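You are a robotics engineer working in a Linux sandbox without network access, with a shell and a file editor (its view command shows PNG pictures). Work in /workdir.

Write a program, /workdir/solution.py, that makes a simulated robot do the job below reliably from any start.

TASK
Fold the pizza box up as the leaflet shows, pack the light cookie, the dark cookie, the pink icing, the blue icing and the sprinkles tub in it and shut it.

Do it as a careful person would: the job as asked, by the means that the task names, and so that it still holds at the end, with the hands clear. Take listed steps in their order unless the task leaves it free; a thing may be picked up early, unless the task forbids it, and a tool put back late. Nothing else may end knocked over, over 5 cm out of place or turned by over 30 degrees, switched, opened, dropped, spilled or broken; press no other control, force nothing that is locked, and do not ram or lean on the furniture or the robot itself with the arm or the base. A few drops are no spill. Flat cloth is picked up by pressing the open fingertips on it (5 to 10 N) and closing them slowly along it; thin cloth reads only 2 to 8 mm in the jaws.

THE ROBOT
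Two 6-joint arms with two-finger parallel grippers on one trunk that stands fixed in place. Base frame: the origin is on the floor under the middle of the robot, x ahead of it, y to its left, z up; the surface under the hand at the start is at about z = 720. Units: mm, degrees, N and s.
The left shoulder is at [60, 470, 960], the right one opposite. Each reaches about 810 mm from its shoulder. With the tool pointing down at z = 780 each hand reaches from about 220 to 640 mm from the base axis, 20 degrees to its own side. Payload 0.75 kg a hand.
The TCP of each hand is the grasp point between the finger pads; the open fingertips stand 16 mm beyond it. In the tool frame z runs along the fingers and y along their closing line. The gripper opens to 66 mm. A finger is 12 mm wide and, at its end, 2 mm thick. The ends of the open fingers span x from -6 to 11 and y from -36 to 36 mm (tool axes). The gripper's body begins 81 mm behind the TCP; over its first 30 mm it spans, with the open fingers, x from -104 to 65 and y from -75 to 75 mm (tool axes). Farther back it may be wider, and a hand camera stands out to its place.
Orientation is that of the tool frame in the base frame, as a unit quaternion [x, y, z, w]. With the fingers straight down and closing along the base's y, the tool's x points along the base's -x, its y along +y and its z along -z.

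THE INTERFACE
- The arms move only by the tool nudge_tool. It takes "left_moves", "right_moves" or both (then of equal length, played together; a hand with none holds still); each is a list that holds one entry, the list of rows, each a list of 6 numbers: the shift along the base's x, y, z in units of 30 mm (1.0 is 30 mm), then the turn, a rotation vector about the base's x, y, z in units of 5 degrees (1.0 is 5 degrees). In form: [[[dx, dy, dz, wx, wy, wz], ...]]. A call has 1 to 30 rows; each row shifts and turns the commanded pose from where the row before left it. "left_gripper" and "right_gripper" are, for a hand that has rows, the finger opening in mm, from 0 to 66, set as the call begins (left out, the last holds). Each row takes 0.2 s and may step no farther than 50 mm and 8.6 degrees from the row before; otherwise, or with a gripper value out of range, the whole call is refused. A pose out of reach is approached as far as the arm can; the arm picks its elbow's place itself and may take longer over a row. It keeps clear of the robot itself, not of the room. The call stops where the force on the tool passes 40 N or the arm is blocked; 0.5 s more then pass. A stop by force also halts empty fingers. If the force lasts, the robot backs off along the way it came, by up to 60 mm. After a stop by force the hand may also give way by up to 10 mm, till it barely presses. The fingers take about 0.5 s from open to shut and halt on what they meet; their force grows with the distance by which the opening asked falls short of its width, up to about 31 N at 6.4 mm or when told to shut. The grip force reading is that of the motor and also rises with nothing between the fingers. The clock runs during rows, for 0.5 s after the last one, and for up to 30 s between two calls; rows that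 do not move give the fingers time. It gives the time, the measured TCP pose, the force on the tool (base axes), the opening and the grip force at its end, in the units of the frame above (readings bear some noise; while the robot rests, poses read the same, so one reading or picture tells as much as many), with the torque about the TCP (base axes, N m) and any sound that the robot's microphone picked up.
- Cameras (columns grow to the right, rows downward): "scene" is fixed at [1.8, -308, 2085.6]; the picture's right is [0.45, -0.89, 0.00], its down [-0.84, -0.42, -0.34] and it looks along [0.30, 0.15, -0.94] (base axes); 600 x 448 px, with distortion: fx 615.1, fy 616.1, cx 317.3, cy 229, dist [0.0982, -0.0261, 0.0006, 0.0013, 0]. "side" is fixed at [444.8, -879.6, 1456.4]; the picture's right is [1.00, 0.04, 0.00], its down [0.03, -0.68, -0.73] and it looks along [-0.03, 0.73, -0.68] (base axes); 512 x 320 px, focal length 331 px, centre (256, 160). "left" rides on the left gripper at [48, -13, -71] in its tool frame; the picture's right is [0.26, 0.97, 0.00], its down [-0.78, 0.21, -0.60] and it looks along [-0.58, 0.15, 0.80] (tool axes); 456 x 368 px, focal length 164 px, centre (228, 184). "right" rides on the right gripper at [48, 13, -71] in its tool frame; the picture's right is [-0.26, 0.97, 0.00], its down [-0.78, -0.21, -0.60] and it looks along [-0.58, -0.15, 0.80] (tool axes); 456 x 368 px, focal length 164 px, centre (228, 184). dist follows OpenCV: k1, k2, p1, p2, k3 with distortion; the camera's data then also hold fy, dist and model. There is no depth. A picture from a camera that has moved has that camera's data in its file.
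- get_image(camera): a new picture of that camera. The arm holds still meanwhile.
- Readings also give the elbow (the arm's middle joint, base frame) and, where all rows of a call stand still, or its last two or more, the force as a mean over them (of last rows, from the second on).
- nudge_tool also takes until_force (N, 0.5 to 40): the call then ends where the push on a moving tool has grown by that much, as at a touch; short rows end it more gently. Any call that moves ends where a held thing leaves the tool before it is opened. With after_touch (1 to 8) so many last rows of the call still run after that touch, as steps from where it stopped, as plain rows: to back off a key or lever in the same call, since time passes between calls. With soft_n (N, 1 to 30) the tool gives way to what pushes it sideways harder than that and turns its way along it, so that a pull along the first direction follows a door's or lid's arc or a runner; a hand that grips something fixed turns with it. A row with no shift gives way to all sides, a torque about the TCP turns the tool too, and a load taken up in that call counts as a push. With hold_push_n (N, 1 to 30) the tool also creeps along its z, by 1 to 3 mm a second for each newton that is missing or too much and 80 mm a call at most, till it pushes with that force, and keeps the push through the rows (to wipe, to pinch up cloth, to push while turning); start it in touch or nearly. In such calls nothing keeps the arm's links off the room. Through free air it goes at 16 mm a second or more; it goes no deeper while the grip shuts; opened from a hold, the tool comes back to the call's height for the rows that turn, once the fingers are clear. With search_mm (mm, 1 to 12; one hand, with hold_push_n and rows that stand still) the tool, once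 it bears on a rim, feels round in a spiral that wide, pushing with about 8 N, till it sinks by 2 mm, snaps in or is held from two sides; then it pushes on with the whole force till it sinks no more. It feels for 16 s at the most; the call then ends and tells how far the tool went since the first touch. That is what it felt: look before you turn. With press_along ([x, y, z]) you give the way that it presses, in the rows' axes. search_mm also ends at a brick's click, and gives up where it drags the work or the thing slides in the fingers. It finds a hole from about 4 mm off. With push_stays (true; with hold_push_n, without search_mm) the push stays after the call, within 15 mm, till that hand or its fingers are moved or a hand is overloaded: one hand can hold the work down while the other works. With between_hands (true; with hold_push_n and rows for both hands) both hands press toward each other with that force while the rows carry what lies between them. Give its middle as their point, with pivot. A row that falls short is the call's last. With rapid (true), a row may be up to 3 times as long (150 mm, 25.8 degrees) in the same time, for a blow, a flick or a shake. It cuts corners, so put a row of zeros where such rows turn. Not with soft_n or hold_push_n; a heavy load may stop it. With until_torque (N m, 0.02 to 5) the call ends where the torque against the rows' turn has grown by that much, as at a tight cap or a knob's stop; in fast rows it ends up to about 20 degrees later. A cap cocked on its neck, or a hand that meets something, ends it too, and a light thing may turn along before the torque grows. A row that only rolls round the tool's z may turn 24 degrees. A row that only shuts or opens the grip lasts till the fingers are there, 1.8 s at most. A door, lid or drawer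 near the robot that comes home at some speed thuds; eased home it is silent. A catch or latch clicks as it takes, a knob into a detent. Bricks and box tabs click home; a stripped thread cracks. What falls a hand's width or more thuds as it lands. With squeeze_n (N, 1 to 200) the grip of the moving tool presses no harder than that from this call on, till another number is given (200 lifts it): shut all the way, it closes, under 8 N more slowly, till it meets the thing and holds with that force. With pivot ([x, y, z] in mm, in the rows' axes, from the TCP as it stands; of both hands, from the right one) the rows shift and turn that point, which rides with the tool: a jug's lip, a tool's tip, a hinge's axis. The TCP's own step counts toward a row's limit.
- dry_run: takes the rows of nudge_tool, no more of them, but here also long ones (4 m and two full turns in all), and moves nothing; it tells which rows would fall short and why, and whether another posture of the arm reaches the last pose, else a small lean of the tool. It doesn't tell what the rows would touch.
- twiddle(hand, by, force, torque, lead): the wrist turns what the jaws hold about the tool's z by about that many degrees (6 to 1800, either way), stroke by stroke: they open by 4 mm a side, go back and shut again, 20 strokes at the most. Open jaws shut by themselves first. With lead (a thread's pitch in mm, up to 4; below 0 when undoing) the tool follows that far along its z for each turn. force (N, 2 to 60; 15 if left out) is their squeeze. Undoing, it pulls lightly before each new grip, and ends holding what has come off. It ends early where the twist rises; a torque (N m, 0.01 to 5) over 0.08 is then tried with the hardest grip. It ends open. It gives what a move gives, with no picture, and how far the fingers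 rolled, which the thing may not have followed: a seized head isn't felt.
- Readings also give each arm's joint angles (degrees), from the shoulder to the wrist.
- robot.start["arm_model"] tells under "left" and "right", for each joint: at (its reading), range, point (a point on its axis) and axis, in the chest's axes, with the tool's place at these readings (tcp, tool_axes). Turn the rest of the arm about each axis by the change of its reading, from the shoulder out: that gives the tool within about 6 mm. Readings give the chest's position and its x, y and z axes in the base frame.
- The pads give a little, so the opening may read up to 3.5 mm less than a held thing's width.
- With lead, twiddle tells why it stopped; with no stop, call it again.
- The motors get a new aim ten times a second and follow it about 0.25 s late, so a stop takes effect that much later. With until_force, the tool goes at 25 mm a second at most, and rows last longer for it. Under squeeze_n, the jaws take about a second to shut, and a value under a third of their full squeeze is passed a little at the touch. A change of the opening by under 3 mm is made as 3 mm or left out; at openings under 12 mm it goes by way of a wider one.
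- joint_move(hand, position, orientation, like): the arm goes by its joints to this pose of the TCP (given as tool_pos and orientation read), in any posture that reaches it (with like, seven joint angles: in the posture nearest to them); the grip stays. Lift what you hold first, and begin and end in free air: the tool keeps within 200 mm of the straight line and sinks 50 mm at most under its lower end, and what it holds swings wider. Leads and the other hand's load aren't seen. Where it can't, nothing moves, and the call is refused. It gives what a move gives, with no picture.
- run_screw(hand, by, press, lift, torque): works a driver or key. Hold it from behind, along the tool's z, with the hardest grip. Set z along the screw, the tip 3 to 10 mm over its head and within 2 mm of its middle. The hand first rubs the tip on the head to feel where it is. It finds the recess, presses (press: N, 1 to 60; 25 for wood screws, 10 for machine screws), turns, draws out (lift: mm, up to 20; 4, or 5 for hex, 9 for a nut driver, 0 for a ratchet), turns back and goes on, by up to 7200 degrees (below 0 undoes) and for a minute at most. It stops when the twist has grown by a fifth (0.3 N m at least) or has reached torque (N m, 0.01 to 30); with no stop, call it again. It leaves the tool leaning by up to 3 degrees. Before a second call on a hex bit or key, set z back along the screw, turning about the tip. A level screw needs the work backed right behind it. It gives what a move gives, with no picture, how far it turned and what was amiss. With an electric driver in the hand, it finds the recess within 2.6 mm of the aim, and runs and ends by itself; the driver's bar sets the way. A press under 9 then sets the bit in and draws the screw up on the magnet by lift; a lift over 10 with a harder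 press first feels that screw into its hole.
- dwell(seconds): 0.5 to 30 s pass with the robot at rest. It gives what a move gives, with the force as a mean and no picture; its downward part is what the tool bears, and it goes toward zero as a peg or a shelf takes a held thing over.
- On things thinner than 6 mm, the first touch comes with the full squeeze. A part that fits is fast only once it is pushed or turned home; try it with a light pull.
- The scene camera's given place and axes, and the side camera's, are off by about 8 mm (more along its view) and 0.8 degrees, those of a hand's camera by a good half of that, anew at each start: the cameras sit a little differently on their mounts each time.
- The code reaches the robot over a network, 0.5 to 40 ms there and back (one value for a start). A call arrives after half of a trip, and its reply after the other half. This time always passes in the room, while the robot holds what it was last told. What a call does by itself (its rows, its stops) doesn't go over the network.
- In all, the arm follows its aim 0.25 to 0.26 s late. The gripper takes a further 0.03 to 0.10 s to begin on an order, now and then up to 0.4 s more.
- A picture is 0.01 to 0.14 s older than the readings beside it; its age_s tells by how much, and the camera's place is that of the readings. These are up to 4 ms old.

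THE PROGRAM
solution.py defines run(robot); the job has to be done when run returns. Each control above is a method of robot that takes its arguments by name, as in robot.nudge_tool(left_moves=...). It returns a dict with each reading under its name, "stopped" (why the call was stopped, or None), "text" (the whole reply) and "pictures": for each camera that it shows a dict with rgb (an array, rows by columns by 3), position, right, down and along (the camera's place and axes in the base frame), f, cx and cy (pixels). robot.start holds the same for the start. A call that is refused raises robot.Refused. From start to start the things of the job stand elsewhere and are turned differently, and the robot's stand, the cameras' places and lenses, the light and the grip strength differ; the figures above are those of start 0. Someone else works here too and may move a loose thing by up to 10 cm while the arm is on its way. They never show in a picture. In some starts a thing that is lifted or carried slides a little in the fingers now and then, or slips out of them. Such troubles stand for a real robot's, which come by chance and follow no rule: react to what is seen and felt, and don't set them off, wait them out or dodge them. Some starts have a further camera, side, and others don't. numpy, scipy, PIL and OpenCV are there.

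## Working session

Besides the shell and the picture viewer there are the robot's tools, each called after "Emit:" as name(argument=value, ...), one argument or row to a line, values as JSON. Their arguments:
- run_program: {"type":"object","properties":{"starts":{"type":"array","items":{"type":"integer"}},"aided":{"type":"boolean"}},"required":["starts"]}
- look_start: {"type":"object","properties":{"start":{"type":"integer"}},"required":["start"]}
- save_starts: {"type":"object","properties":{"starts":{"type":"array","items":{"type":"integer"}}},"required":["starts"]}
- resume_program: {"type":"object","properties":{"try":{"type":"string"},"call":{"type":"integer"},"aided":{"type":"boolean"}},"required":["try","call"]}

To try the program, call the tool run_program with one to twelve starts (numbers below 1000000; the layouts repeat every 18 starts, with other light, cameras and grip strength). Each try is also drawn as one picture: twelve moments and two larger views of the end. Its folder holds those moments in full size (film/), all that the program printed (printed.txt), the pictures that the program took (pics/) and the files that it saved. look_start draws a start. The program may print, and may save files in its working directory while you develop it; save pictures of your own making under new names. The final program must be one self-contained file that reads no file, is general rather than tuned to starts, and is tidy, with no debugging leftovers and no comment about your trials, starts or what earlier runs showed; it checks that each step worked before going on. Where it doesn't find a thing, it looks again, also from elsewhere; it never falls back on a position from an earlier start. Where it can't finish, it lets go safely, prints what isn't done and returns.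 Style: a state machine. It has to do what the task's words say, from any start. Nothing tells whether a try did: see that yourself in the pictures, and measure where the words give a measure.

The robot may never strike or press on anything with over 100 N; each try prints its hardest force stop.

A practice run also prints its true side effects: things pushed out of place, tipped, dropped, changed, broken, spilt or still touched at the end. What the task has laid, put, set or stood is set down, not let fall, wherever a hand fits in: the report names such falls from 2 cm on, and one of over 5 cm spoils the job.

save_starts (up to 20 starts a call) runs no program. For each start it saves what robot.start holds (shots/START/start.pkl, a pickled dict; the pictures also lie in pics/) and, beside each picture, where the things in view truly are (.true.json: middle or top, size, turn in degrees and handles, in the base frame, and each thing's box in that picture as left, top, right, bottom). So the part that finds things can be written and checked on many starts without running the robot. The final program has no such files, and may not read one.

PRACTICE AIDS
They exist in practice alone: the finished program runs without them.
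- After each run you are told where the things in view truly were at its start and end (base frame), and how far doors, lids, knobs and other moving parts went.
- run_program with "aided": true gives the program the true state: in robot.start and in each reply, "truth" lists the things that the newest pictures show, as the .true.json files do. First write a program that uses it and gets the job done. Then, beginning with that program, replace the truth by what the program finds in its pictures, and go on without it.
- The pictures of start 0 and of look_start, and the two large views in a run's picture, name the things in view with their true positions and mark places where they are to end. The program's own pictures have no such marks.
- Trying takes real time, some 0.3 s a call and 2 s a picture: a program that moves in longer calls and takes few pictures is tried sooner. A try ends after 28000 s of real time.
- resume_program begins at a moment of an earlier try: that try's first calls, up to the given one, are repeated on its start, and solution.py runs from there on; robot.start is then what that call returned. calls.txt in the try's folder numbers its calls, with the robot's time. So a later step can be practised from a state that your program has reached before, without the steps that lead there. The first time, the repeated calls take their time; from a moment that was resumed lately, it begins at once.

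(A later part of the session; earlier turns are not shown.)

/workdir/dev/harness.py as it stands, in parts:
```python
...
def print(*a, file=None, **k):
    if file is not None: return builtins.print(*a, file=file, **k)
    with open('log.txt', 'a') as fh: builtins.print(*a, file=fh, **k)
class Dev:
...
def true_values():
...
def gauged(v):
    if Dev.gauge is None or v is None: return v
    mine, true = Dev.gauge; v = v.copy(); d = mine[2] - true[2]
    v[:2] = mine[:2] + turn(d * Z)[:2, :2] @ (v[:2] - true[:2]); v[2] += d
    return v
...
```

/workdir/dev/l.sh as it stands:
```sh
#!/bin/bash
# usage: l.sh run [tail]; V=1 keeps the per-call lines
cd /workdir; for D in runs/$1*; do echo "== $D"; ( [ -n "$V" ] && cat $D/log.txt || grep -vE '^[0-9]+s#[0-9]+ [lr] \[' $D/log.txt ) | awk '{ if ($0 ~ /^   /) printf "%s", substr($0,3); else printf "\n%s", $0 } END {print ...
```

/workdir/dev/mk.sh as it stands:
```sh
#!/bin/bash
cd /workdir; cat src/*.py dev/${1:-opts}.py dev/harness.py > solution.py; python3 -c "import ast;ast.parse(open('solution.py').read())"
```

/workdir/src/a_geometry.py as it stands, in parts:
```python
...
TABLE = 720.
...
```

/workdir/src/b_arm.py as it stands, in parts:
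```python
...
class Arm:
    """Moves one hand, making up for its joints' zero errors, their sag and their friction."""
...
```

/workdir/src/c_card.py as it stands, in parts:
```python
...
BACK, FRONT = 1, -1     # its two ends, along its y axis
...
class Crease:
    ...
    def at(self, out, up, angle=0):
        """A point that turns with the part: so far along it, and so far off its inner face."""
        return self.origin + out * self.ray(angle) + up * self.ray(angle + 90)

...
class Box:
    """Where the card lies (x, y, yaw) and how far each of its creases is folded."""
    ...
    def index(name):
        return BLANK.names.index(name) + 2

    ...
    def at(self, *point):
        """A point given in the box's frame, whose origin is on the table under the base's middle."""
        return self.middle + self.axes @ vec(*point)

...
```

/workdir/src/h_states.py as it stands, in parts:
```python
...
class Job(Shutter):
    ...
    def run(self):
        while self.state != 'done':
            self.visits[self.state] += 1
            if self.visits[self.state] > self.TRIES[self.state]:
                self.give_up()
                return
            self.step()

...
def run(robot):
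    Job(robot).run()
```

```bash
cd /workdir; cat > dev/s.sh <<'EOF'
#!/bin/bash
# compact one-line-per-run summary
cd /workdir; dev/l.sh $1 400 | grep -vE '^#[0-9]+ (move_b|tip_over|level_r|survey)|^$' | sed -E 's/ things.*//; s/ took tilt/ t/; s/ off \[[^]]*\] z [0-9.]+//; s/ \[[0-9. -]*72[03]\]//; s/^#[0-9]+ //; s/transfer //; s/ gap / g/; s/ (cookie|icing|tub)//; s/ ba=[0-9]+\([-+0-9]*\) li=-[0-9]\([-+0-9]*\)//' | tr '\n' ';' | sed 's/== /\n== /g'; echo
EOF
chmod +x dev/s.sh; dev/s.sh 067 | grep -v start3
```

```text
== runs/067_start1;lift_side 1 m[-5 -16 -9] sN=74(-0) eNf=0(+0);stand_side 1 m[-1 1 0] sN=86(-0) eNf=-8(+1) eNb=-8(+1);lift_side -1 m[-23 -2 1] sF=39(+2) eFf=-1(-2);lift_side -1;STOP 2 slip;sides: the right hand has lost its hold m[6 4 0] sF=39(+0) eFf=1(-2);stand_side 1 m[5 0 0] sN=87(-0) eNf=-10(+12) eNb=-10(+1);lift_side -1;STOP 2 slip;sides: the right hand has lost its hold m[6 0 0] eNf=-10(+12) sF=40(+1) eFf=1(-3);lift_side -1 m[-10 2 -1] eNf=-10(+12) sF=75(+1) eFf=1(+0);stand_side -1 m[2 -3 1] eNf=-10(+11) sF=86(+0) eFf=-8(+1) eFb=-8(+1);fold_ear 1 -1 m[-123 -49 -61] sN=87(-2) eNf=36(+0);fold_ear 1 -1 m[-3 -3 -2] sN=87(+1) eNf=88(-0);fold_ear -1 -1 m[1 -1 1] sF=87(+0) eFf=91(+1);fold_ear 1 1 m[-6 2 2] sN=87(+0) eNb=89(+2);fold_ear -1 1 m[9 7 -3] sF=87(+1) eFb=89(+2);raise_front m[1 0 0] fr=50(+2);roll_front m[3 -8 0] fr=52(+0) ri=57(-1) in=19(+2);lock_front;heard: click, click m[8 2 0] fr=90(+1) ri=80(-0) in=99(-13) eNf=90(+7) eFf=90(-9);fold_wing -1 m[6 4 0] fl=-0(-6) wF=89(-1);fold_wing 1 m[-2 1 0] fl=2(-3) wN=91(-1);fold_flap m[0 1 0] fl=68(-1);left light t 26 g51.6 m[-10 -2 2];left dark t 0 g51.8 m[0 -1 0];left pink t 35 g41.0 m[0 -1 0];left blue t 26 g40.8 m[1 -3 0];left sprinkles t 14 g41.0 m[2 -1 0];shut_lid m[2 -4 0] ba=87(+1) li=93(-1) fl=87(+11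);press_lid m[0 -1 0] ba=88(+1) li=95(-1) fl=85(+11);end done cpu 139;
== runs/067_start10;lift_side 1 m[-19 -14 -8] sN=78(+0) eNf=1(-0);stand_side 1 m[1 1 0] sN=86(+0) eNf=-8(+0) eNb=-8(+1);lift_side -1 m[-17 3 2] sF=50(-1) eFf=1(-1);stand_side -1 m[8 -4 0] sF=78(-2) eFf=0(+1) eFb=0(-2);stand_side -1 m[1 2 0] sF=86(-1) eFf=-8(+1) eFb=-8(-2);stand_side 1 m[4 0 0] sN=86(+1) eNf=-8(+0) eNb=-8(+2);fold_ear 1 -1 m[-2 -1 0] sN=86(+1) eNf=90(+0);fold_ear -1 -1 m[1 -1 0] sF=86(-1) eFf=90(+2);fold_ear 1 1 m[-4 3 1] sN=86(+1) eNb=90(+2);fold_ear -1 1 m[5 6 -3] sF=87(-1) eFb=89(+2);raise_front m[0 -1 -1] fr=50(+3);roll_front m[6 -7 0] fr=52(-0) ri=57(-1) in=17(+2);lock_front;heard: click, click m[6 3 0] fr=90(+2) ri=80(-0) in=99(+5) eNf=90(+11) eFf=90(+11);fold_wing -1 m[3 3 0] fl=1(-4) sN=90(-6) wF=89(-2);fold_wing 1 m[-5 0 0] fl=-19(-1) sN=90(-6) wN=90(-0);fold_flap m[-1 1 0] fl=68(+0) sN=90(-6);left light t 26 g53.3 m[-7 -2 1] sN=90(-6);left dark t 14 g52.0 m[-2 -1 0] sN=89(-6);left pink t 35 g40.8 m[0 -1 0] sN=89(-6);left blue t 26 g41.1 m[0 -1 0] sN=89(-6);left sprinkles t 14 g40.6 m[2 0 0] sN=89(-6);shut_lid m[3 5 0] ba=90(+1) li=92(-1) fl=88(-14) sN=89(-7);press_lid m[-1 -1 0] ba=90(+1) li=92(-1) fl=88(-14) sN=89(-6);end done cpu 123;
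== runs/067_start4;lift_side 1 m[18 -10 4] sN=51(-0) eNf=1(-1);stand_side 1 m[-7 1 0] sN=77(+0) eNf=0(-1) eNb=0(+1);stand_side 1 m[0 0 0] sN=86(+0) eNf=-8(+1) eNb=-8(+1);lift_side -1 m[-18 -19 5] sF=44(-1) eFf=-1(-1);stand_side -1 m[9 -3 1] sF=78(-0) eFf=-1(+0) eFb=0(-2);stand_side -1 m[-1 -2 1] sF=86(-0) eFf=-8(+2) eFb=-8(-1);fold_ear 1 -1 m[0 0 1] sN=86(+1) eNf=90(-1);fold_ear -1 -1 m[4 -3 2] sF=86(-0) eFf=90(-0);fold_ear 1 1 m[-7 2 2] sN=87(+0) eNb=90(+2);fold_ear -1 1 m[11 14 -8] sF=87(-0) eFb=87(+2);raise_front m[0 -1 0] fr=50(+3) wF=0(+4);roll_front m[5 -6 0] fr=52(-1) ri=57(-2) in=15(+4) wF=0(+5);lock_front;heard: click, click m[6 1 0] fr=90(+2) ri=80(-21) in=100(+6) eNf=90(-1) eFf=90(-7) wF=0(+5);fold_wing -1 m[5 2 -1] fl=-1(-4) wF=89(-1);fold_wing 1 m[0 1 0] fl=-1(-4) wN=90(-1);fold_flap m[0 -2 0] fl=68(-0);right light t 35 g51.8 m[-3 -1 -1];right dark t 14 g53.6 m[0 1 0];right pink t 35 g41.2 m[1 1 -1];right blue t 26 g41.4 m[1 1 -1];right sprinkles t 35 g41.4 m[7 1 0];shut_lid m[2 -1 0] ba=90(+1) li=90(-2) fl=90(-14);press_lid m[0 -1 0] ba=90(+1) li=92(-4) fl=88(-13);end done cpu 126;
== runs/067_start6;lift_side 1 m[2 -2 3] sN=55(-1) eNf=1(+0);stand_side 1 m[-9 0 0] sN=77(+1) eNf=-0(+0) eNb=0(+1);stand_side 1 m[0 1 0] sN=86(+1) eNf=-7(+1) eNb=-7(+2);lift_side -1 m[2 -10 -3] sF=77(+0) eFf=2(-0);stand_side -1 m[2 0 0] sF=86(-1) eFf=-7(+2) eFb=-7(-1);fold_ear 1 -1 m[-19 -19 -11] sN=86(+1) eNf=82(+1);fold_ear 1 -1 m[-6 -5 -2] sN=86(+1) eNf=90(-0);fold_ear -1 -1 m[4 -4 2] sF=86(-1) eFf=89(+1);fold_ear 1 1 m[-6 3 1] sN=86(+1) eNb=90(+0);fold_ear -1 1 m[5 7 -4] sF=86(-0) eFb=89(+1);raise_front m[-1 -1 -1] fr=50(+2);roll_front m[4 -11 -1] fr=52(-0) ri=57(-5) in=19(+6);lock_front;heard: click, click m[6 2 0] fr=90(+1) ri=80(+1) in=99(+5) eNf=90(-11) eFf=90(-8);fold_wing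 -1 m[20 10 -5] ri=89(-4) fl=-2(-4) wF=88(-1);fold_wing 1 m[-2 2 -1] ri=89(-4) in=90(+5) fl=-20(-1) wN=91(-1);fold_flap m[-1 3 0] ri=89(-5) in=90(+5) fl=69(-1);left light t 35 g51.3 m[1 0 0] ri=89(-5) in=90(+6);right light t 0 g50.5 m[1 0 0] ri=89(-5) in=90(+6);left dark t 26 g51.9 m[1 0 0] ri=89(-5) in=90(+6);right dark t 0 g53.3 m[1 0 0] ri=89(-5) in=90(+6);right pink t 35 g41.4 m[0 0 0] ri=89(-5) in=90(+6);right blue t 35 g41.4 m[0 0 0] ri=89(-5) in=90(+6);right sprinkles t 26 g40.8 m[10 4 -1] ri=89(-5) in=90(+6);shut_lid m[3 7 0] ri=89(-5) in=90(+6) ba=90(+0) li=92(-1) fl=88(+10);press_lid m[0 -1 0] ri=89(-5) in=90(+6) ba=89(-0) li=93(-0) fl=87(+12);end done cpu 130;
== runs/067_start7;lift_side 1 m[-4 -15 -8] sN=74(+1) eNf=1(+0);stand_side 1 m[-3 2 0] sN=86(+1) eNf=-5(+0) eNb=-5(+2);lift_side -1 m[41 1 3] sF=66(-2) eFf=1(+1);stand_side -1 m[9 -4 0] sF=76(-2) eFf=0(+1) eFb=0(-2);stand_side -1 m[4 0 0] sF=86(-2) eFf=-7(+2) eFb=-7(-2);fold_ear 1 -1 m[-6 -9 -4] sN=86(+1) eNf=88(-1);fold_ear -1 -1 m[61 -33 31] sF=86(-1) eFf=66(-1);fold_ear -1 -1 m[5 -2 1] sF=86(-1) eFf=90(-1);fold_ear 1 1 m[-8 4 3] sN=86(+1) eNb=89(+1);fold_ear -1 1 m[7 9 -6] sF=86(-0) eFb=88(+3);raise_front m[-1 -1 0] fr=50(+1);roll_front m[4 -7 0] fr=52(+0) ri=57(-10) in=16(+10);lock_front;STOP 1 slip;STOP 1 slip;heard: click, click m[2 -3 0] fr=90(-0) ri=80(+3) in=99(+5) eNf=90(-2) eFf=90(+8) wF=0(+4);fold_wing -1 m[8 5 -2] fl=-9(-3) wF=89(-3);fold_wing 1 m[-4 -1 1] fl=-14(-2) wN=90(+1);fold_flap m[-1 1 -1] fl=69(+0);right light t 26 g50.4 m[0 -1 0];right dark t 14 g52.3 m[0 -1 0];right pink t 35 g41.2 m[0 -1 0];right blue t 26 g41.4 m[0 -1 0];right sprinkles t 35 g41.6 m[7 -1 0];shut_lid m[3 7 0] ba=88(+10) li=94(-13) fl=86(-40);press_lid m[0 7 0] ba=88(+0) li=94(-0) fl=86(-40);end done cpu 125;
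== runs/067_start8;lift_side 1 m[33 -18 5] sN=45(-1) eNf=-1(-0);stand_side 1 m[-6 1 0] sN=78(-0) eNf=-1(+0) eNb=0(+1);stand_side 1 m[3 1 0] sN=86(+0) eNf=-8(+1) eNb=-8(+1);lift_side -1 m[-13 -3 -4] sF=42(+2) eFf=-1(-3);stand_side -1 m[12 -4 0] sF=79(-0) eFf=-1(+1) eFb=0(-1);stand_side -1 m[1 0 0] sF=86(-0) eFf=-8(+1) eFb=-9(-1);fold_ear 1 -1 m[-17 -18 -11] sN=87(+0) eNf=74(-0);fold_ear 1 -1 m[0 -2 0] sN=87(+0) eNf=91(+0);fold_ear -1 -1 m[2 -2 1] sF=87(+0) eFf=90(-0) wF=0(+4);fold_ear 1 1 m[-5 3 1] sN=87(-0) eNb=90(+3) wF=0(+4);fold_ear -1 1 m[5 5 -3] sF=87(+0) eFb=90(+2) wF=0(+5);raise_front m[0 0 0] fr=50(+2) wF=0(+5);roll_front m[5 -7 0] fr=52(+0) ri=57(-0) in=19(+2) wF=0(+5);lock_front;STOP 1 slip;heard: click, click m[5 1 0] fr=90(+3) ri=79(+1) in=100(-1) eNf=90(-5) eFf=90(-5) wF=0(+5);fold_wing -1 m[2 3 0] fl=-1(-6) wF=89(-1);fold_wing 1 m[-4 1 1] fl=1(-5) wN=92(-0);fold_flap m[0 2 0] fl=67(+1);left light t 26 g53.1 m[-5 -2 0];left dark t 0 g53.4 m[0 -1 0];left pink t 35 g41.5 m[0 -1 0];left blue t 26 g41.5 m[0 -2 0];left sprinkles t 14 g41.2 m[0 -1 0];shut_lid m[4 -2 0] ba=90(+1) li=91(-0) fl=89(-31);press_lid m[-1 -2 0] ba=90(+1) li=92(-2) fl=88(-29);end done cpu 130;
== runs/067_start9;lift_side 1 m[22 -4 4] sN=46(-1) eNf=-1(+0);stand_side 1 m[-6 1 0] sN=78(+0) eNf=-1(+1) eNb=0(+1);stand_side 1 m[1 0 0] sN=86(+0) eNf=-7(+1) eNb=-7(+1);lift_side -1 m[-4 -3 -1] sF=47(-0) eFf=1(-2);stand_side -1 m[7 -5 0] sF=78(-0) eFf=0(-0) eFb=0(+1);stand_side -1 m[1 -2 0] sF=86(-1) eFf=-7(+2) eFb=-8(+0);fold_ear 1 -1 m[2 1 1] sN=86(+0) eNf=90(-1);fold_ear -1 -1 m[9 -6 4] sF=86(-0) eFf=88(+2);fold_ear 1 1 m[-16 8 7] sN=86(+0) eNb=87(+2);fold_ear -1 1 m[22 31 -17] sF=87(-0) eFb=80(+1);fold_ear -1 1 m[2 0 0] sF=87(-0) eFb=91(+1);raise_front m[-2 -2 -1] fr=50(+3) wF=0(+4);roll_front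 m[5 -11 0] fr=52(+1) ri=57(+1) in=19(-0) wF=0(+4);lock_front;heard: click, click m[8 2 0] fr=90(+2) ri=80(-1) in=99(+7) eNf=90(+4) eFf=90(-7) wF=0(+4);fold_wing -1 m[12 7 -3] fl=-2(-4) wF=88(-2);fold_wing 1 m[-2 -1 0] fl=2(-6) wN=90(-0);fold_flap m[-2 2 0] fl=69(+0);right light t 26 g53.3 m[-1 0 0];right dark t 14 g53.3 m[-1 1 0];left pink t 0 g41.8 m[0 -1 0];right pink t 0 g41.0 m[4 -2 0] eFb=84(+5);right blue t 26 g41.4 m[-1 0 0] eFb=84(+5);left sprinkles t 14 g41.0 m[-1 0 0] eFb=84(+5);right sprinkles t 0 g41.0 m[6 4 -1] eFb=84(+5);shut_lid m[1 -2 0] ba=90(+0) li=91(-0) fl=89(-25);press_lid m[0 -2 0] ba=90(+0) li=92(-1) fl=88(-24);end done cpu 136;
```

```bash
cd /workdir; sed -n 60,170p dev/harness.py; ls dev
```

```text
    print('   moved', (t[:3] - expected[:3]).round().astype(int), 'err', e[:3], *[f'{short(n)}={t[Box.index(n)]:.0f}({e[Box.index(n)]:+.0f})' for n in bad])
    if USE_TRUTH:
        v = s.box.values.copy(); v[3:] = t[3:]
        if abs(e[:2]).max() > 6 or abs(e[2]) > 2: v[:3] = t[:3]
        s.box = Box(v)
    return out
@patch(Bench, 'approach')
def _(f, s, arm, pose, gap):
    expected, Dev.views, Dev.fresh = s.box.values.copy(), [], {}
    try: return f(s, arm, pose, gap)
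    finally:
        if EXTRA and not Dev.views: s.view(arm.hand); s.view('scene')
        if Dev.views: record(s, 'approach', expected, [], Dev.views)
@patch(Job, 'survey')
def _(f, s):
    Dev.views, Dev.fresh = [], {}; out = f(s); t = true_values()
    record(s, 'survey', s.box.values.copy(), [], Dev.views)
    if t is not None: Dev.gauge = s.box.values[:3].copy(), t[:3]
    say('survey', s.box.values[:3], None if t is None else s.box.values[:3] - t[:3], 'longer', round(s.right.longer, 1)); return out
for _n in LOUD:
    @patch(Job, _n)
    def _(f, s, *a, _n=_n, **k):
        say(_n, *[x.name if isinstance(x, Thing) else x.hand if isinstance(x, Arm) else x for x in a if isinstance(x, (Thing, Arm)) or np.size(x) < 4]); old = Dev.verbose; Dev.verbose = VERBOSE.get(_n, old)
        try: return f(s, *a, **k)
        finally: Dev.verbose = old
def true_place(thing):
    t = Dev.truth.get(thing.name)
    if t is None or Dev.gauge is None: return None
    return np.r_[gauged(np.r_[t['centre'][:2], 0.])[:2], t['centre'][2]]
@patch(Job, 'find_things')
def _(f, s):
    Dev.views, Dev.fresh = [], {}
    try: f(s)
    finally: record(s, 'things', s.box.values.copy(), [], Dev.views)
    out = []
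    for th in THINGS:
        p = true_place(th); q = s.places[th]
        out.append(th.name[:2] + ('' if not s.packed(th) else str(((q - s.box.middle) @ s.box.axes)[:2].round().astype(int)))
                   + ('' if p is None else f'e{(q - p)[:2].round().astype(int)}' + (f"T{Dev.truth[th.name].get('tilt')}" if Dev.truth[th.name].get('tilt') else '')))
    print('   things', *out)
@patch(Job, 'take_thing')
def _(f, s, arm, thing, R):
    try: floor = f(s, arm, thing, R)
    finally:
        p = true_place(thing)
        print('   took tilt', round(np.degrees(np.arccos(-R[2, 2]))), 'gap', arm.gap, 'off', None if p is None else ((arm.pose[0] - p) @ R)[:2].round(1), 'z', round(arm.pose[0][2] - TABLE, 1))
    return floor
def snapshot(job):
    d = {k: v for k, v in job.__dict__.items() if k not in ('robot', 'left', 'right', 'rig', 'box', 'places', 'taken_at', 'goes', 'misses')}
    arms = {a.hand: {k: v for k, v in a.__dict__.items() if k not in ('robot', 'fault', 'reading')} for a in (job.left, job.right)}
    return dict(job=d, arms=arms, rig=(job.rig.values, job.rig.nominal), box=job.box.values, dev=(Dev.truth, Dev.gauge, Dev.calls),
                key=(Dev.clock, Dev.last['left_tool_pos'], Dev.last['right_tool_pos']))
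def restore(job, r):
    for fn in sorted(glob.glob('/workdir/runs/*/state.pkl'))[::-1]:
        with open(fn, 'rb') as f:
            while True:
                try: S = pickle.load(f)
                except Exception: break
                if not isinstance(S, dict) or 'key' not in S: break
                c, l, rr = S['key']
                if abs(c - r['clock']) < .25 and np.allclose(l, r['left_tool_pos'], atol=1) and np.allclose(rr, r['right_tool_pos'], atol=1):
                    job.__dict__.update(S['job']); job.rig.values[:], job.rig.nominal = S['rig']; job.box = Box(S['box'])
                    job.visits = Counter()
                    for a in (job.left, job.right): a.__dict__.update(S['arms'][a.hand])
                    Dev.truth, Dev.gauge, Dev.calls = S['dev']; print('restored', fn.split('/')[-2], c, job.state); return
    print('NOT restored'); raise SystemExit
@patch(Job, 'step')
def _(f, s):
    with open('state.pkl', 'ab') as fh: pickle.dump(snapshot(s), fh)
    with open('steps.txt', 'a') as fh: print(Dev.calls, Dev.clock, s.state, file=fh)
    if s.state == STOP_AT:
        if s.stale: s.look()
        s.state = 'done'; return
    f(s)
def run(robot):
    Dev.last, Dev.clock = robot.start, robot.start['clock']
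    for n in ('nudge_tool', 'joint_move', 'dwell', 'get_image'):
        def g(_f=getattr(robot, n), _n=n, **k):
            r = _f(**k); Dev.calls += 1; Dev.clock = r.get('clock', Dev.clock)
            if 'left_tool_pos' in r: Dev.last = r
            if _n == 'get_image':
                Dev.picture = r['pictures'][k['camera']]; T = {t['name']: t for t in r.get('truth') or []}; Dev.fresh.update(T); Dev.truth.update(T)
            if Dev.verbose and _n == 'nudge_tool':
                for a in (Dev.job.left, Dev.job.right):
                    if a.hand + '_moves' in k:
                        p = a.pose_at(np.delete(r[a.hand + '_joint angles'], 2) * JOINT_SIGN[a.hand])[0]; B = Dev.job.box
                        say(a.hand[0], ((p - B.middle) @ B.axes).round().astype(int), 'e', ((p - a.aim[0]) @ B.axes).round().astype(int), 'F', (r[a.hand + '_ft_force'] @ B.axes).round().astype(int),
                            'g', k.get(a.hand + '_gripper', ''), r[a.hand + '_finger_gap'], r[a.hand + '_finger_force'], peek(Dev.verbose, a.hand))
            if r.get('stopped'): say('STOP', str(r['stopped'])[15:90]); print(Dev.calls, r['text'], file=open('stops.txt', 'a'))
            for l in r['text'].split('\n'):
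                if l.startswith('heard'): say(l[:70])
            return r
        setattr(robot, n, g)
    job = Dev.job = Job(robot)
    if robot.start['clock'] > .5: restore(job, robot.start)
    t0 = time.process_time()
    try: MAIN(job)
    finally: say('end', job.state, 'cpu', round(time.process_time() - t0))
arm0.py
base0.py
base1.py
base2.py
c.sh
cam0.py
dbg.py
e1.py
e2.py
e3.py
e4.py
e5.py
e6.py
e7.py
e8.py
e9.py
f1.py
fit0.py
harness.py
kin0.py
l.sh
mk.sh
mont.py
o1.py
opts.py
p.sh
prim0.py
s.sh
v.sh
z.py
```

```bash
cd /workdir; cat > dev/ear.py <<'EOF'


USE_TRUTH, EXTRA, STOP_AT = False, False, 'front_wall'
LOUD = 'lift_side stand_side fold_ear'.split()
VERBOSE = {}
def MAIN(job):
    follow, fold = Arm.follow, job.fold_ear
    S = {}
    def split(s, poses, push=None, gap=None):
        if not S.get('on') or S['n'] > 9 or not 1 < s.gap < 7: return follow(s, poses, push, gap)
        pushes = np.linspace(s.push, s.push if push is None else push, len(poses) + 1)[1:]
        for pose, p in zip(poses, pushes):
            follow(s, [pose], p, gap); S['n'] += 1
            if S['n'] < 12:
                Dev.fresh = {}; job.robot.get_image(camera='right'); T = dict(Dev.fresh); job.robot.get_image(camera='scene'); t = gauged(true_values())
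                B = S['box']; R = B.axes.T @ s.pose[1]; side, end = S['ear']
                a = np.degrees(np.arctan2(-side * ((s.pose[0] - B.at(side * 91.5, end * 93.3, 0)) @ B.axes)[0], end * ((s.pose[0] - B.at(side * 91.5, end * 93.3, 0)) @ B.axes)[1]))
                S['out'].append(f"{a:.0f}:e{t[Box.index(('ear', side, end))]:.0f} s{t[Box.index(('side', side))]:.0f} y{t[2] - B.yaw:.0f} z{s.pose[0][2] - TABLE:.0f} t{Dev.fresh['pizza box'].get('tilt')}")
    def ear(side, end):
        S.update(on=end == FRONT, n=0, box=job.box, ear=(side, end), out=[])
        try: fold(side, end)
        finally: S['on'] = False; print('   ', ' | '.join(S['out']))
    Arm.follow, job.fold_ear = split, ear
    job.run()
EOF
dev/mk.sh ear
```

```text
(no output)
```

Emit:
run_program(
  starts=[1,6,7,8],
  aided=true,
)

```text
start 1: the program crashed; ended at 0 s after 0 calls; force stops 0; side effects: none; picture: runs/068_start1/film.png
truly, at the start (base frame, mm): pizza box middle [375.0, -152.0, 721.0], turned 146.0 degrees; light cookie middle [334.0, 212.0, 732.0], turned -92.0 degrees; pizza box inside top [374.0, -153.0, 723.0], turned 146.0 degrees; dark cookie middle [344.0, 136.0, 732.0], turned -72.0 degrees; pink icing middle [421.0, 209.0, 735.0], turned -92.0 degrees; blue icing middle [429.0, 133.0, 735.0], turned -92.0 degrees; sprinkles tub middle [503.0, 168.0, 735.0], turned -92.0 degrees; teal party tray middle [415.0, 171.0, 725.0], turned -92.0 degrees; pizza box right side middle [280.0, -86.0, 721.0], turned to 0.0 degrees (shut 90.0, open 0.0); pizza box right front ear middle [349.0, 15.0, 721.0], turned to 0.0 degrees (shut 90.0, open 0.0); pizza box right back ear middle [212.0, -186.0, 721.0], turned to 0.0 degrees (shut 90.0,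 open 0.0); pizza box front wall middle [444.0, -52.0, 721.0], turned to -0.0 degrees (shut 90.0, open 0.0); pizza box wall top middle [459.0, -29.0, 721.0], turned to -0.0 degrees (shut 90.0, open 0.0); pizza box back wall middle [307.0, -251.0, 721.0], turned to -0.0 degrees (shut 90.0, open 0.0); pizza box inner wall middle [474.0, -7.0, 721.0], turned to -0.0 degrees (shut 90.0, open 0.0); pizza box left side middle [471.0, -217.0, 721.0], turned to -0.0 degrees (shut 90.0, open 0.0)
truly, at the end (base frame, mm): pizza box middle [375.0, -152.0, 721.0], turned 146.0 degrees; light cookie middle [334.0, 212.0, 732.0], turned -92.0 degrees; pizza box inside top [374.0, -153.0, 723.0], turned 146.0 degrees; dark cookie middle [344.0, 136.0, 732.0], turned -72.0 degrees; pink icing middle [421.0, 209.0, 735.0], turned -92.0 degrees; blue icing middle [429.0, 133.0, 735.0], turned -92.0 degrees; sprinkles tub middle [503.0, 168.0, 735.0], turned -92.0 degrees; teal party tray middle [415.0, 171.0, 725.0], turned -92.0 degrees; pizza box right side middle [280.0, -86.0, 721.0], turned to 0.0 degrees (shut 90.0, open 0.0); pizza box right front ear middle [349.0, 15.0, 721.0], turned to 0.0 degrees (shut 90.0, open 0.0); pizza box right back ear middle [212.0, -186.0, 721.0], turned to 0.0 degrees (shut 90.0, open 0.0); pizza box front wall middle [444.0, -52.0, 721.0], turned to -0.0 degrees (shut 90.0, open 0.0); pizza box wall top middle [459.0, -29.0, 721.0], turned to -0.0 degrees (shut 90.0, open 0.0); pizza box back wall middle [307.0, -251.0, 721.0], turned to -0.0 degrees (shut 90.0, open 0.0); pizza box inner wall middle [474.0, -7.0, 721.0], turned to -0.0 degrees (shut 90.0, open 0.0); pizza box left side middle [471.0, -217.0, 721.0], turned to -0.0 degrees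 (shut 90.0, open 0.0)
truly, parts that move: pizza box right side turns from 90 (shut) to 0 (open) degrees: 0 at the start, 0 to 0 on the way, 0 at the end; pizza box right front ear turns from 90 (shut) to 0 (open) degrees: 0 at the start, 0 to 0 on the way, 0 at the end; pizza box right back ear turns from 90 (shut) to 0 (open) degrees: 0 at the start, 0 to 0 on the way, 0 at the end; pizza box front wall turns from 90 (shut) to 0 (open) degrees: -0 at the start, -0 to -0 on the way, -0 at the end; pizza box wall top turns from 90 (shut) to 0 (open) degrees: -0 at the start, -0 to -0 on the way, -0 at the end; pizza box back wall turns from 90 (shut) to 0 (open) degrees: -0 at the start, -0 to -0 on the way, -0 at the end; pizza box inner wall turns from 90 (shut) to 0 (open) degrees: -0 at the start, -0 to -0 on the way, -0 at the end; pizza box left side turns from 90 (shut) to 0 (open) degrees: -0 at the start, -0 to -0 on the way, -0 at the end
Traceback (most recent call last):
  File "solution.py", line 2031, in run
    try: MAIN(job)
         ~~~~^^^^^
  File "solution.py", line 1875, in MAIN
    job.run()
    ~~~~~~~^^
  File "solution.py", line 1708, in run
    self.step()
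    ~~~~~~~~~^^
  File "solution.py", line 1922, in <lambda>
    f = getattr(cls, name); setattr(cls, name, lambda s, *a, **k: g(f, s, *a, **k))
                                                                  ~^^^^^^^^^^^^^^^
  File "solution.py", line 2003, in _
    with open('state.pkl', 'ab') as fh: pickle.dump(snapshot(s), fh)
                                        ~~~~~~~~~~~^^^^^^^^^^^^^^^^^
AttributeError: Can't get local object 'MAIN.<locals>.ear'

start 6: the program crashed; ended at 0 s after 0 calls; force stops 0; side effects: none; picture: runs/068_start6/film.png
truly, at the start (base frame, mm): pizza box middle [516.0, -304.0, 721.0], turned -171.0 degrees; light cookie middle [567.0, 25.0, 732.0], turned 100.0 degrees; pizza box inside top [516.0, -305.0, 723.0], turned -171.0 degrees; dark cookie middle [543.0, 98.0, 732.0], turned 120.0 degrees; pink icing middle [481.0, 11.0, 735.0], turned 100.0 degrees; blue icing middle [459.0, 84.0, 735.0], turned 100.0 degrees; sprinkles tub middle [393.0, 35.0, 735.0], turned 100.0 degrees; pizza box right front ear middle [382.0, -202.0, 721.0], turned to -0.0 degrees (shut 90.0, open 0.0); pizza box right side middle [402.0, -323.0, 721.0], turned to 0.0 degrees (shut 90.0, open 0.0); pizza box front wall middle [496.0, -184.0, 721.0], turned to -0.0 degrees (shut 90.0, open 0.0); pizza box wall top middle [491.0, -157.0, 721.0], turned to -0.0 degrees (shut 90.0, open 0.0); pizza box inner wall middle [487.0, -131.0, 721.0], turned to 0.0 degrees (shut 90.0, open 0.0); pizza box right back ear middle [422.0, -441.0, 721.0], turned to 0.0 degrees (shut 90.0, open 0.0); lighting board middle [585.0, 565.0, 767.0], turned -180.0 degrees; pizza box left front ear middle [610.0, -164.0, 721.0], turned to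 -0.0 degrees (shut 90.0, open 0.0); pizza box back wall middle [536.0, -423.0, 721.0], turned to -0.0 degrees (shut 90.0, open 0.0)
truly, at the end (base frame, mm): pizza box middle [516.0, -304.0, 721.0], turned -171.0 degrees; light cookie middle [567.0, 25.0, 732.0], turned 100.0 degrees; pizza box inside top [516.0, -305.0, 723.0], turned -171.0 degrees; dark cookie middle [543.0, 98.0, 732.0], turned 120.0 degrees; pink icing middle [481.0, 11.0, 735.0], turned 100.0 degrees; blue icing middle [459.0, 84.0, 735.0], turned 100.0 degrees; sprinkles tub middle [393.0, 35.0, 735.0], turned 100.0 degrees; pizza box right front ear middle [382.0, -202.0, 721.0], turned to -0.0 degrees (shut 90.0, open 0.0); pizza box right side middle [402.0, -323.0, 721.0], turned to 0.0 degrees (shut 90.0, open 0.0); pizza box front wall middle [496.0, -184.0, 721.0], turned to -0.0 degrees (shut 90.0, open 0.0); pizza box wall top middle [491.0, -157.0, 721.0], turned to -0.0 degrees (shut 90.0, open 0.0); pizza box inner wall middle [487.0, -131.0, 721.0], turned to 0.0 degrees (shut 90.0, open 0.0); pizza box right back ear middle [422.0, -441.0, 721.0], turned to 0.0 degrees (shut 90.0, open 0.0); lighting board middle [585.0, 565.0, 767.0], turned -180.0 degrees; pizza box left front ear middle [610.0, -164.0, 721.0], turned to -0.0 degrees (shut 90.0, open 0.0); pizza box back wall middle [536.0, -423.0, 721.0], turned to -0.0 degrees (shut 90.0, open 0.0)
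truly, parts that move: pizza box right front ear turns from 90 (shut) to 0 (open) degrees: -0 at the start, -0 to -0 on the way, -0 at the end; pizza box right side turns from 90 (shut) to 0 (open) degrees: 0 at the start, 0 to 0 on the way, 0 at the end; pizza box front wall turns from 90 (shut) to 0 (open) degrees: -0 at the start, -0 to -0 on the way, -0 at the end; pizza box wall top turns from 90 (shut) to 0 (open) degrees: -0 at the start, -0 to -0 on the way, -0 at the end; pizza box inner wall turns from 90 (shut) to 0 (open) degrees: 0 at the start, 0 to 0 on the way, 0 at the end; pizza box right back ear turns from 90 (shut) to 0 (open) degrees: 0 at the start, 0 to 0 on the way, 0 at the end; pizza box left front ear turns from 90 (shut) to 0 (open) degrees: -0 at the start, -0 to -0 on the way, -0 at the end; pizza box back wall turns from 90 (shut) to 0 (open) degrees: -0 at the start, -0 to -0 on the way, -0 at the end
Traceback (most recent call last):
  File "solution.py", line 2031, in run
    try: MAIN(job)
         ~~~~^^^^^
  File "solution.py", line 1875, in MAIN
    job.run()
    ~~~~~~~^^
  File "solution.py", line 1708, in run
    self.step()
    ~~~~~~~~~^^
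  File "solution.py", line 1922, in <lambda>
    f = getattr(cls, name); setattr(cls, name, lambda s, *a, **k: g(f, s, *a, **k))
                                                                  ~^^^^^^^^^^^^^^^
  File "solution.py", line 2003, in _
    with open('state.pkl', 'ab') as fh: pickle.dump(snapshot(s), fh)
                                        ~~~~~~~~~~~^^^^^^^^^^^^^^^^^
AttributeError: Can't get local object 'MAIN.<locals>.ear'

start 7: the program crashed; ended at 0 s after 0 calls; force stops 0; side effects: none; picture: runs/068_start7/film.png
truly, at the start (base frame, mm): pizza box middle [494.0, -320.0, 721.0], turned -154.0 degrees; light cookie middle [333.0, 93.0, 732.0], turned -90.0 degrees; pizza box inside top [495.0, -322.0, 723.0], turned -154.0 degrees; dark cookie middle [345.0, 17.0, 732.0], turned -70.0 degrees; pink icing middle [420.0, 93.0, 735.0], turned -90.0 degrees; blue icing middle [430.0, 17.0, 735.0], turned -90.0 degrees; sprinkles tub middle [503.0, 55.0, 735.0], turned -90.0 degrees; teal party tray middle [415.0, 55.0, 725.0], turned -90.0 degrees; pizza box right front ear middle [337.0, -260.0, 721.0], turned to -0.0 degrees (shut 90.0, open 0.0); pizza box front wall middle [442.0, -212.0, 721.0], turned to -0.0 degrees (shut 90.0, open 0.0); pizza box right side middle [390.0, -371.0, 721.0], turned to 0.0 degrees (shut 90.0, open 0.0); pizza box wall top middle [430.0, -187.0, 721.0], turned to -0.0 degrees (shut 90.0, open 0.0); pizza box inner wall middle [418.0, -163.0, 721.0], turned to 0.0 degrees (shut 90.0, open 0.0); pizza box left front ear middle [545.0, -160.0, 721.0], turned to -0.0 degrees (shut 90.0, open 0.0); pizza box right back ear middle [442.0, -479.0, 721.0], turned to 0.0 degrees (shut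 90.0, open 0.0); pizza box left side middle [598.0, -270.0, 721.0], turned to 0.0 degrees (shut 90.0, open 0.0)
truly, at the end (base frame, mm): pizza box middle [494.0, -320.0, 721.0], turned -154.0 degrees; light cookie middle [333.0, 93.0, 732.0], turned -90.0 degrees; pizza box inside top [495.0, -322.0, 723.0], turned -154.0 degrees; dark cookie middle [345.0, 17.0, 732.0], turned -70.0 degrees; pink icing middle [420.0, 93.0, 735.0], turned -90.0 degrees; blue icing middle [430.0, 17.0, 735.0], turned -90.0 degrees; sprinkles tub middle [503.0, 55.0, 735.0], turned -90.0 degrees; teal party tray middle [415.0, 55.0, 725.0], turned -90.0 degrees; pizza box right front ear middle [337.0, -260.0, 721.0], turned to -0.0 degrees (shut 90.0, open 0.0); pizza box front wall middle [442.0, -212.0, 721.0], turned to -0.0 degrees (shut 90.0, open 0.0); pizza box right side middle [390.0, -371.0, 721.0], turned to 0.0 degrees (shut 90.0, open 0.0); pizza box wall top middle [430.0, -187.0, 721.0], turned to -0.0 degrees (shut 90.0, open 0.0); pizza box inner wall middle [418.0, -163.0, 721.0], turned to 0.0 degrees (shut 90.0, open 0.0); pizza box left front ear middle [545.0, -160.0, 721.0], turned to -0.0 degrees (shut 90.0, open 0.0); pizza box right back ear middle [442.0, -479.0, 721.0], turned to 0.0 degrees (shut 90.0, open 0.0); pizza box left side middle [598.0, -270.0, 721.0], turned to 0.0 degrees (shut 90.0, open 0.0)
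truly, parts that move: pizza box right front ear turns from 90 (shut) to 0 (open) degrees: -0 at the start, -0 to -0 on the way, -0 at the end; pizza box front wall turns from 90 (shut) to 0 (open) degrees: -0 at the start, -0 to -0 on the way, -0 at the end; pizza box right side turns from 90 (shut) to 0 (open) degrees: 0 at the start, 0 to 0 on the way, 0 at the end; pizza box wall top turns from 90 (shut) to 0 (open) degrees: -0 at the start, -0 to -0 on the way, -0 at the end; pizza box inner wall turns from 90 (shut) to 0 (open) degrees: 0 at the start, 0 to 0 on the way, 0 at the end; pizza box left front ear turns from 90 (shut) to 0 (open) degrees: -0 at the start, -0 to -0 on the way, -0 at the end; pizza box right back ear turns from 90 (shut) to 0 (open) degrees: 0 at the start, 0 to 0 on the way, 0 at the end; pizza box left side turns from 90 (shut) to 0 (open) degrees: 0 at the start, 0 to 0 on the way, 0 at the end
Traceback (most recent call last):
  File "solution.py", line 2031, in run
    try: MAIN(job)
         ~~~~^^^^^
  File "solution.py", line 1875, in MAIN
    job.run()
    ~~~~~~~^^
  File "solution.py", line 1708, in run
    self.step()
    ~~~~~~~~~^^
  File "solution.py", line 1922, in <lambda>
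    f = getattr(cls, name); setattr(cls, name, lambda s, *a, **k: g(f, s, *a, **k))
                                                                  ~^^^^^^^^^^^^^^^
  File "solution.py", line 2003, in _
    with open('state.pkl', 'ab') as fh: pickle.dump(snapshot(s), fh)
                                        ~~~~~~~~~~~^^^^^^^^^^^^^^^^^
AttributeError: Can't get local object 'MAIN.<locals>.ear'

start 8: the program crashed; ended at 0 s after 0 calls; force stops 0; side effects: none; picture: runs/068_start8/film.png
truly, at the start (base frame, mm): pizza box middle [401.0, -181.0, 721.0], turned 153.0 degrees; light cookie middle [287.0, 213.0, 732.0], turned -95.0 degrees; pizza box inside top [401.0, -183.0, 723.0], turned 153.0 degrees; dark cookie middle [292.0, 136.0, 732.0], turned -75.0 degrees; pink icing middle [373.0, 205.0, 735.0], turned -95.0 degrees; blue icing middle [376.0, 128.0, 735.0], turned -95.0 degrees; sprinkles tub middle [452.0, 159.0, 735.0], turned -95.0 degrees; pizza box right side middle [298.0, -129.0, 721.0], turned to 0.0 degrees (shut 90.0, open 0.0); pizza box right front ear middle [354.0, -20.0, 721.0], turned to -0.0 degrees (shut 90.0, open 0.0); pizza box front wall middle [456.0, -74.0, 721.0], turned to -0.0 degrees (shut 90.0, open 0.0); pizza box wall top middle [469.0, -50.0, 721.0], turned to -0.0 degrees (shut 90.0, open 0.0); teal party tray middle [365.0, 167.0, 725.0], turned -95.0 degrees; pizza box right back ear middle [244.0, -236.0, 721.0], turned to 0.0 degrees (shut 90.0, open 0.0); pizza box inner wall middle [481.0, -26.0, 721.0], turned to 0.0 degrees (shut 90.0, open 0.0); pizza box back wall middle [347.0, -289.0, 721.0], turned to -0.0 degrees (shut 90.0, open 0.0); pizza box left side middle [504.0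, -234.0, 721.0], turned to 0.0 degrees (shut 90.0, open 0.0)
truly, at the end (base frame, mm): pizza box middle [401.0, -181.0, 721.0], turned 153.0 degrees; light cookie middle [287.0, 213.0, 732.0], turned -95.0 degrees; pizza box inside top [401.0, -183.0, 723.0], turned 153.0 degrees; dark cookie middle [292.0, 136.0, 732.0], turned -75.0 degrees; pink icing middle [373.0, 205.0, 735.0], turned -95.0 degrees; blue icing middle [376.0, 128.0, 735.0], turned -95.0 degrees; sprinkles tub middle [452.0, 159.0, 735.0], turned -95.0 degrees; pizza box right side middle [298.0, -129.0, 721.0], turned to 0.0 degrees (shut 90.0, open 0.0); pizza box right front ear middle [354.0, -20.0, 721.0], turned to -0.0 degrees (shut 90.0, open 0.0); pizza box front wall middle [456.0, -74.0, 721.0], turned to -0.0 degrees (shut 90.0, open 0.0); pizza box wall top middle [469.0, -50.0, 721.0], turned to -0.0 degrees (shut 90.0, open 0.0); teal party tray middle [365.0, 167.0, 725.0], turned -95.0 degrees; pizza box right back ear middle [244.0, -236.0, 721.0], turned to 0.0 degrees (shut 90.0, open 0.0); pizza box inner wall middle [481.0, -26.0, 721.0], turned to 0.0 degrees (shut 90.0, open 0.0); pizza box back wall middle [347.0, -289.0, 721.0], turned to -0.0 degrees (shut 90.0, open 0.0); pizza box left side middle [504.0, -234.0, 721.0], turned to 0.0 degrees (shut 90.0, open 0.0)
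truly, parts that move: pizza box right side turns from 90 (shut) to 0 (open) degrees: 0 at the start, 0 to 0 on the way, 0 at the end; pizza box right front ear turns from 90 (shut) to 0 (open) degrees: -0 at the start, -0 to -0 on the way, -0 at the end; pizza box front wall turns from 90 (shut) to 0 (open) degrees: -0 at the start, -0 to -0 on the way, -0 at the end; pizza box wall top turns from 90 (shut) to 0 (open) degrees: -0 at the start, -0 to -0 on the way, -0 at the end; pizza box right back ear turns from 90 (shut) to 0 (open) degrees: 0 at the start, 0 to 0 on the way, 0 at the end; pizza box inner wall turns from 90 (shut) to 0 (open) degrees: 0 at the start, 0 to 0 on the way, 0 at the end; pizza box back wall turns from 90 (shut) to 0 (open) degrees: -0 at the start, -0 to -0 on the way, -0 at the end; pizza box left side turns from 90 (shut) to 0 (open) degrees: 0 at the start, 0 to 0 on the way, 0 at the end
Traceback (most recent call last):
  File "solution.py", line 2031, in run
    try: MAIN(job)
         ~~~~^^^^^
  File "solution.py", line 1875, in MAIN
    job.run()
    ~~~~~~~^^
  File "solution.py", line 1708, in run
    self.step()
    ~~~~~~~~~^^
  File "solution.py", line 1922, in <lambda>
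    f = getattr(cls, name); setattr(cls, name, lambda s, *a, **k: g(f, s, *a, **k))
                                                                  ~^^^^^^^^^^^^^^^
  File "solution.py", line 2003, in _
    with open('state.pkl', 'ab') as fh: pickle.dump(snapshot(s), fh)
                                        ~~~~~~~~~~~^^^^^^^^^^^^^^^^^
AttributeError: Can't get local object 'MAIN.<locals>.ear'
```

```bash
cd /workdir; for d in runs/068*; do echo $d; grep -A2 -E 'fold_ear -?1 -1' $d/log.txt | grep -v '^--' | sed -E 's/ err \[[^]]*\]//'; done
```

```text
runs/068_start1
runs/068_start6
runs/068_start7
runs/068_start8
```

```bash
cd /workdir; sed -i "s/follow, fold = Arm.follow, job.fold_ear/follow, fold = Arm.follow, Job.fold_ear/; s/def ear(side, end):/def ear(job, side, end):/; s/try: fold(side, end)/try: fold(job, side, end)/; s/Arm.follow, job.fold_ear = split, ear/Arm.follow, Job.fold_ear = split, ear/" dev/ear.py; dev/mk.sh ear
```

```text
(no output)
```

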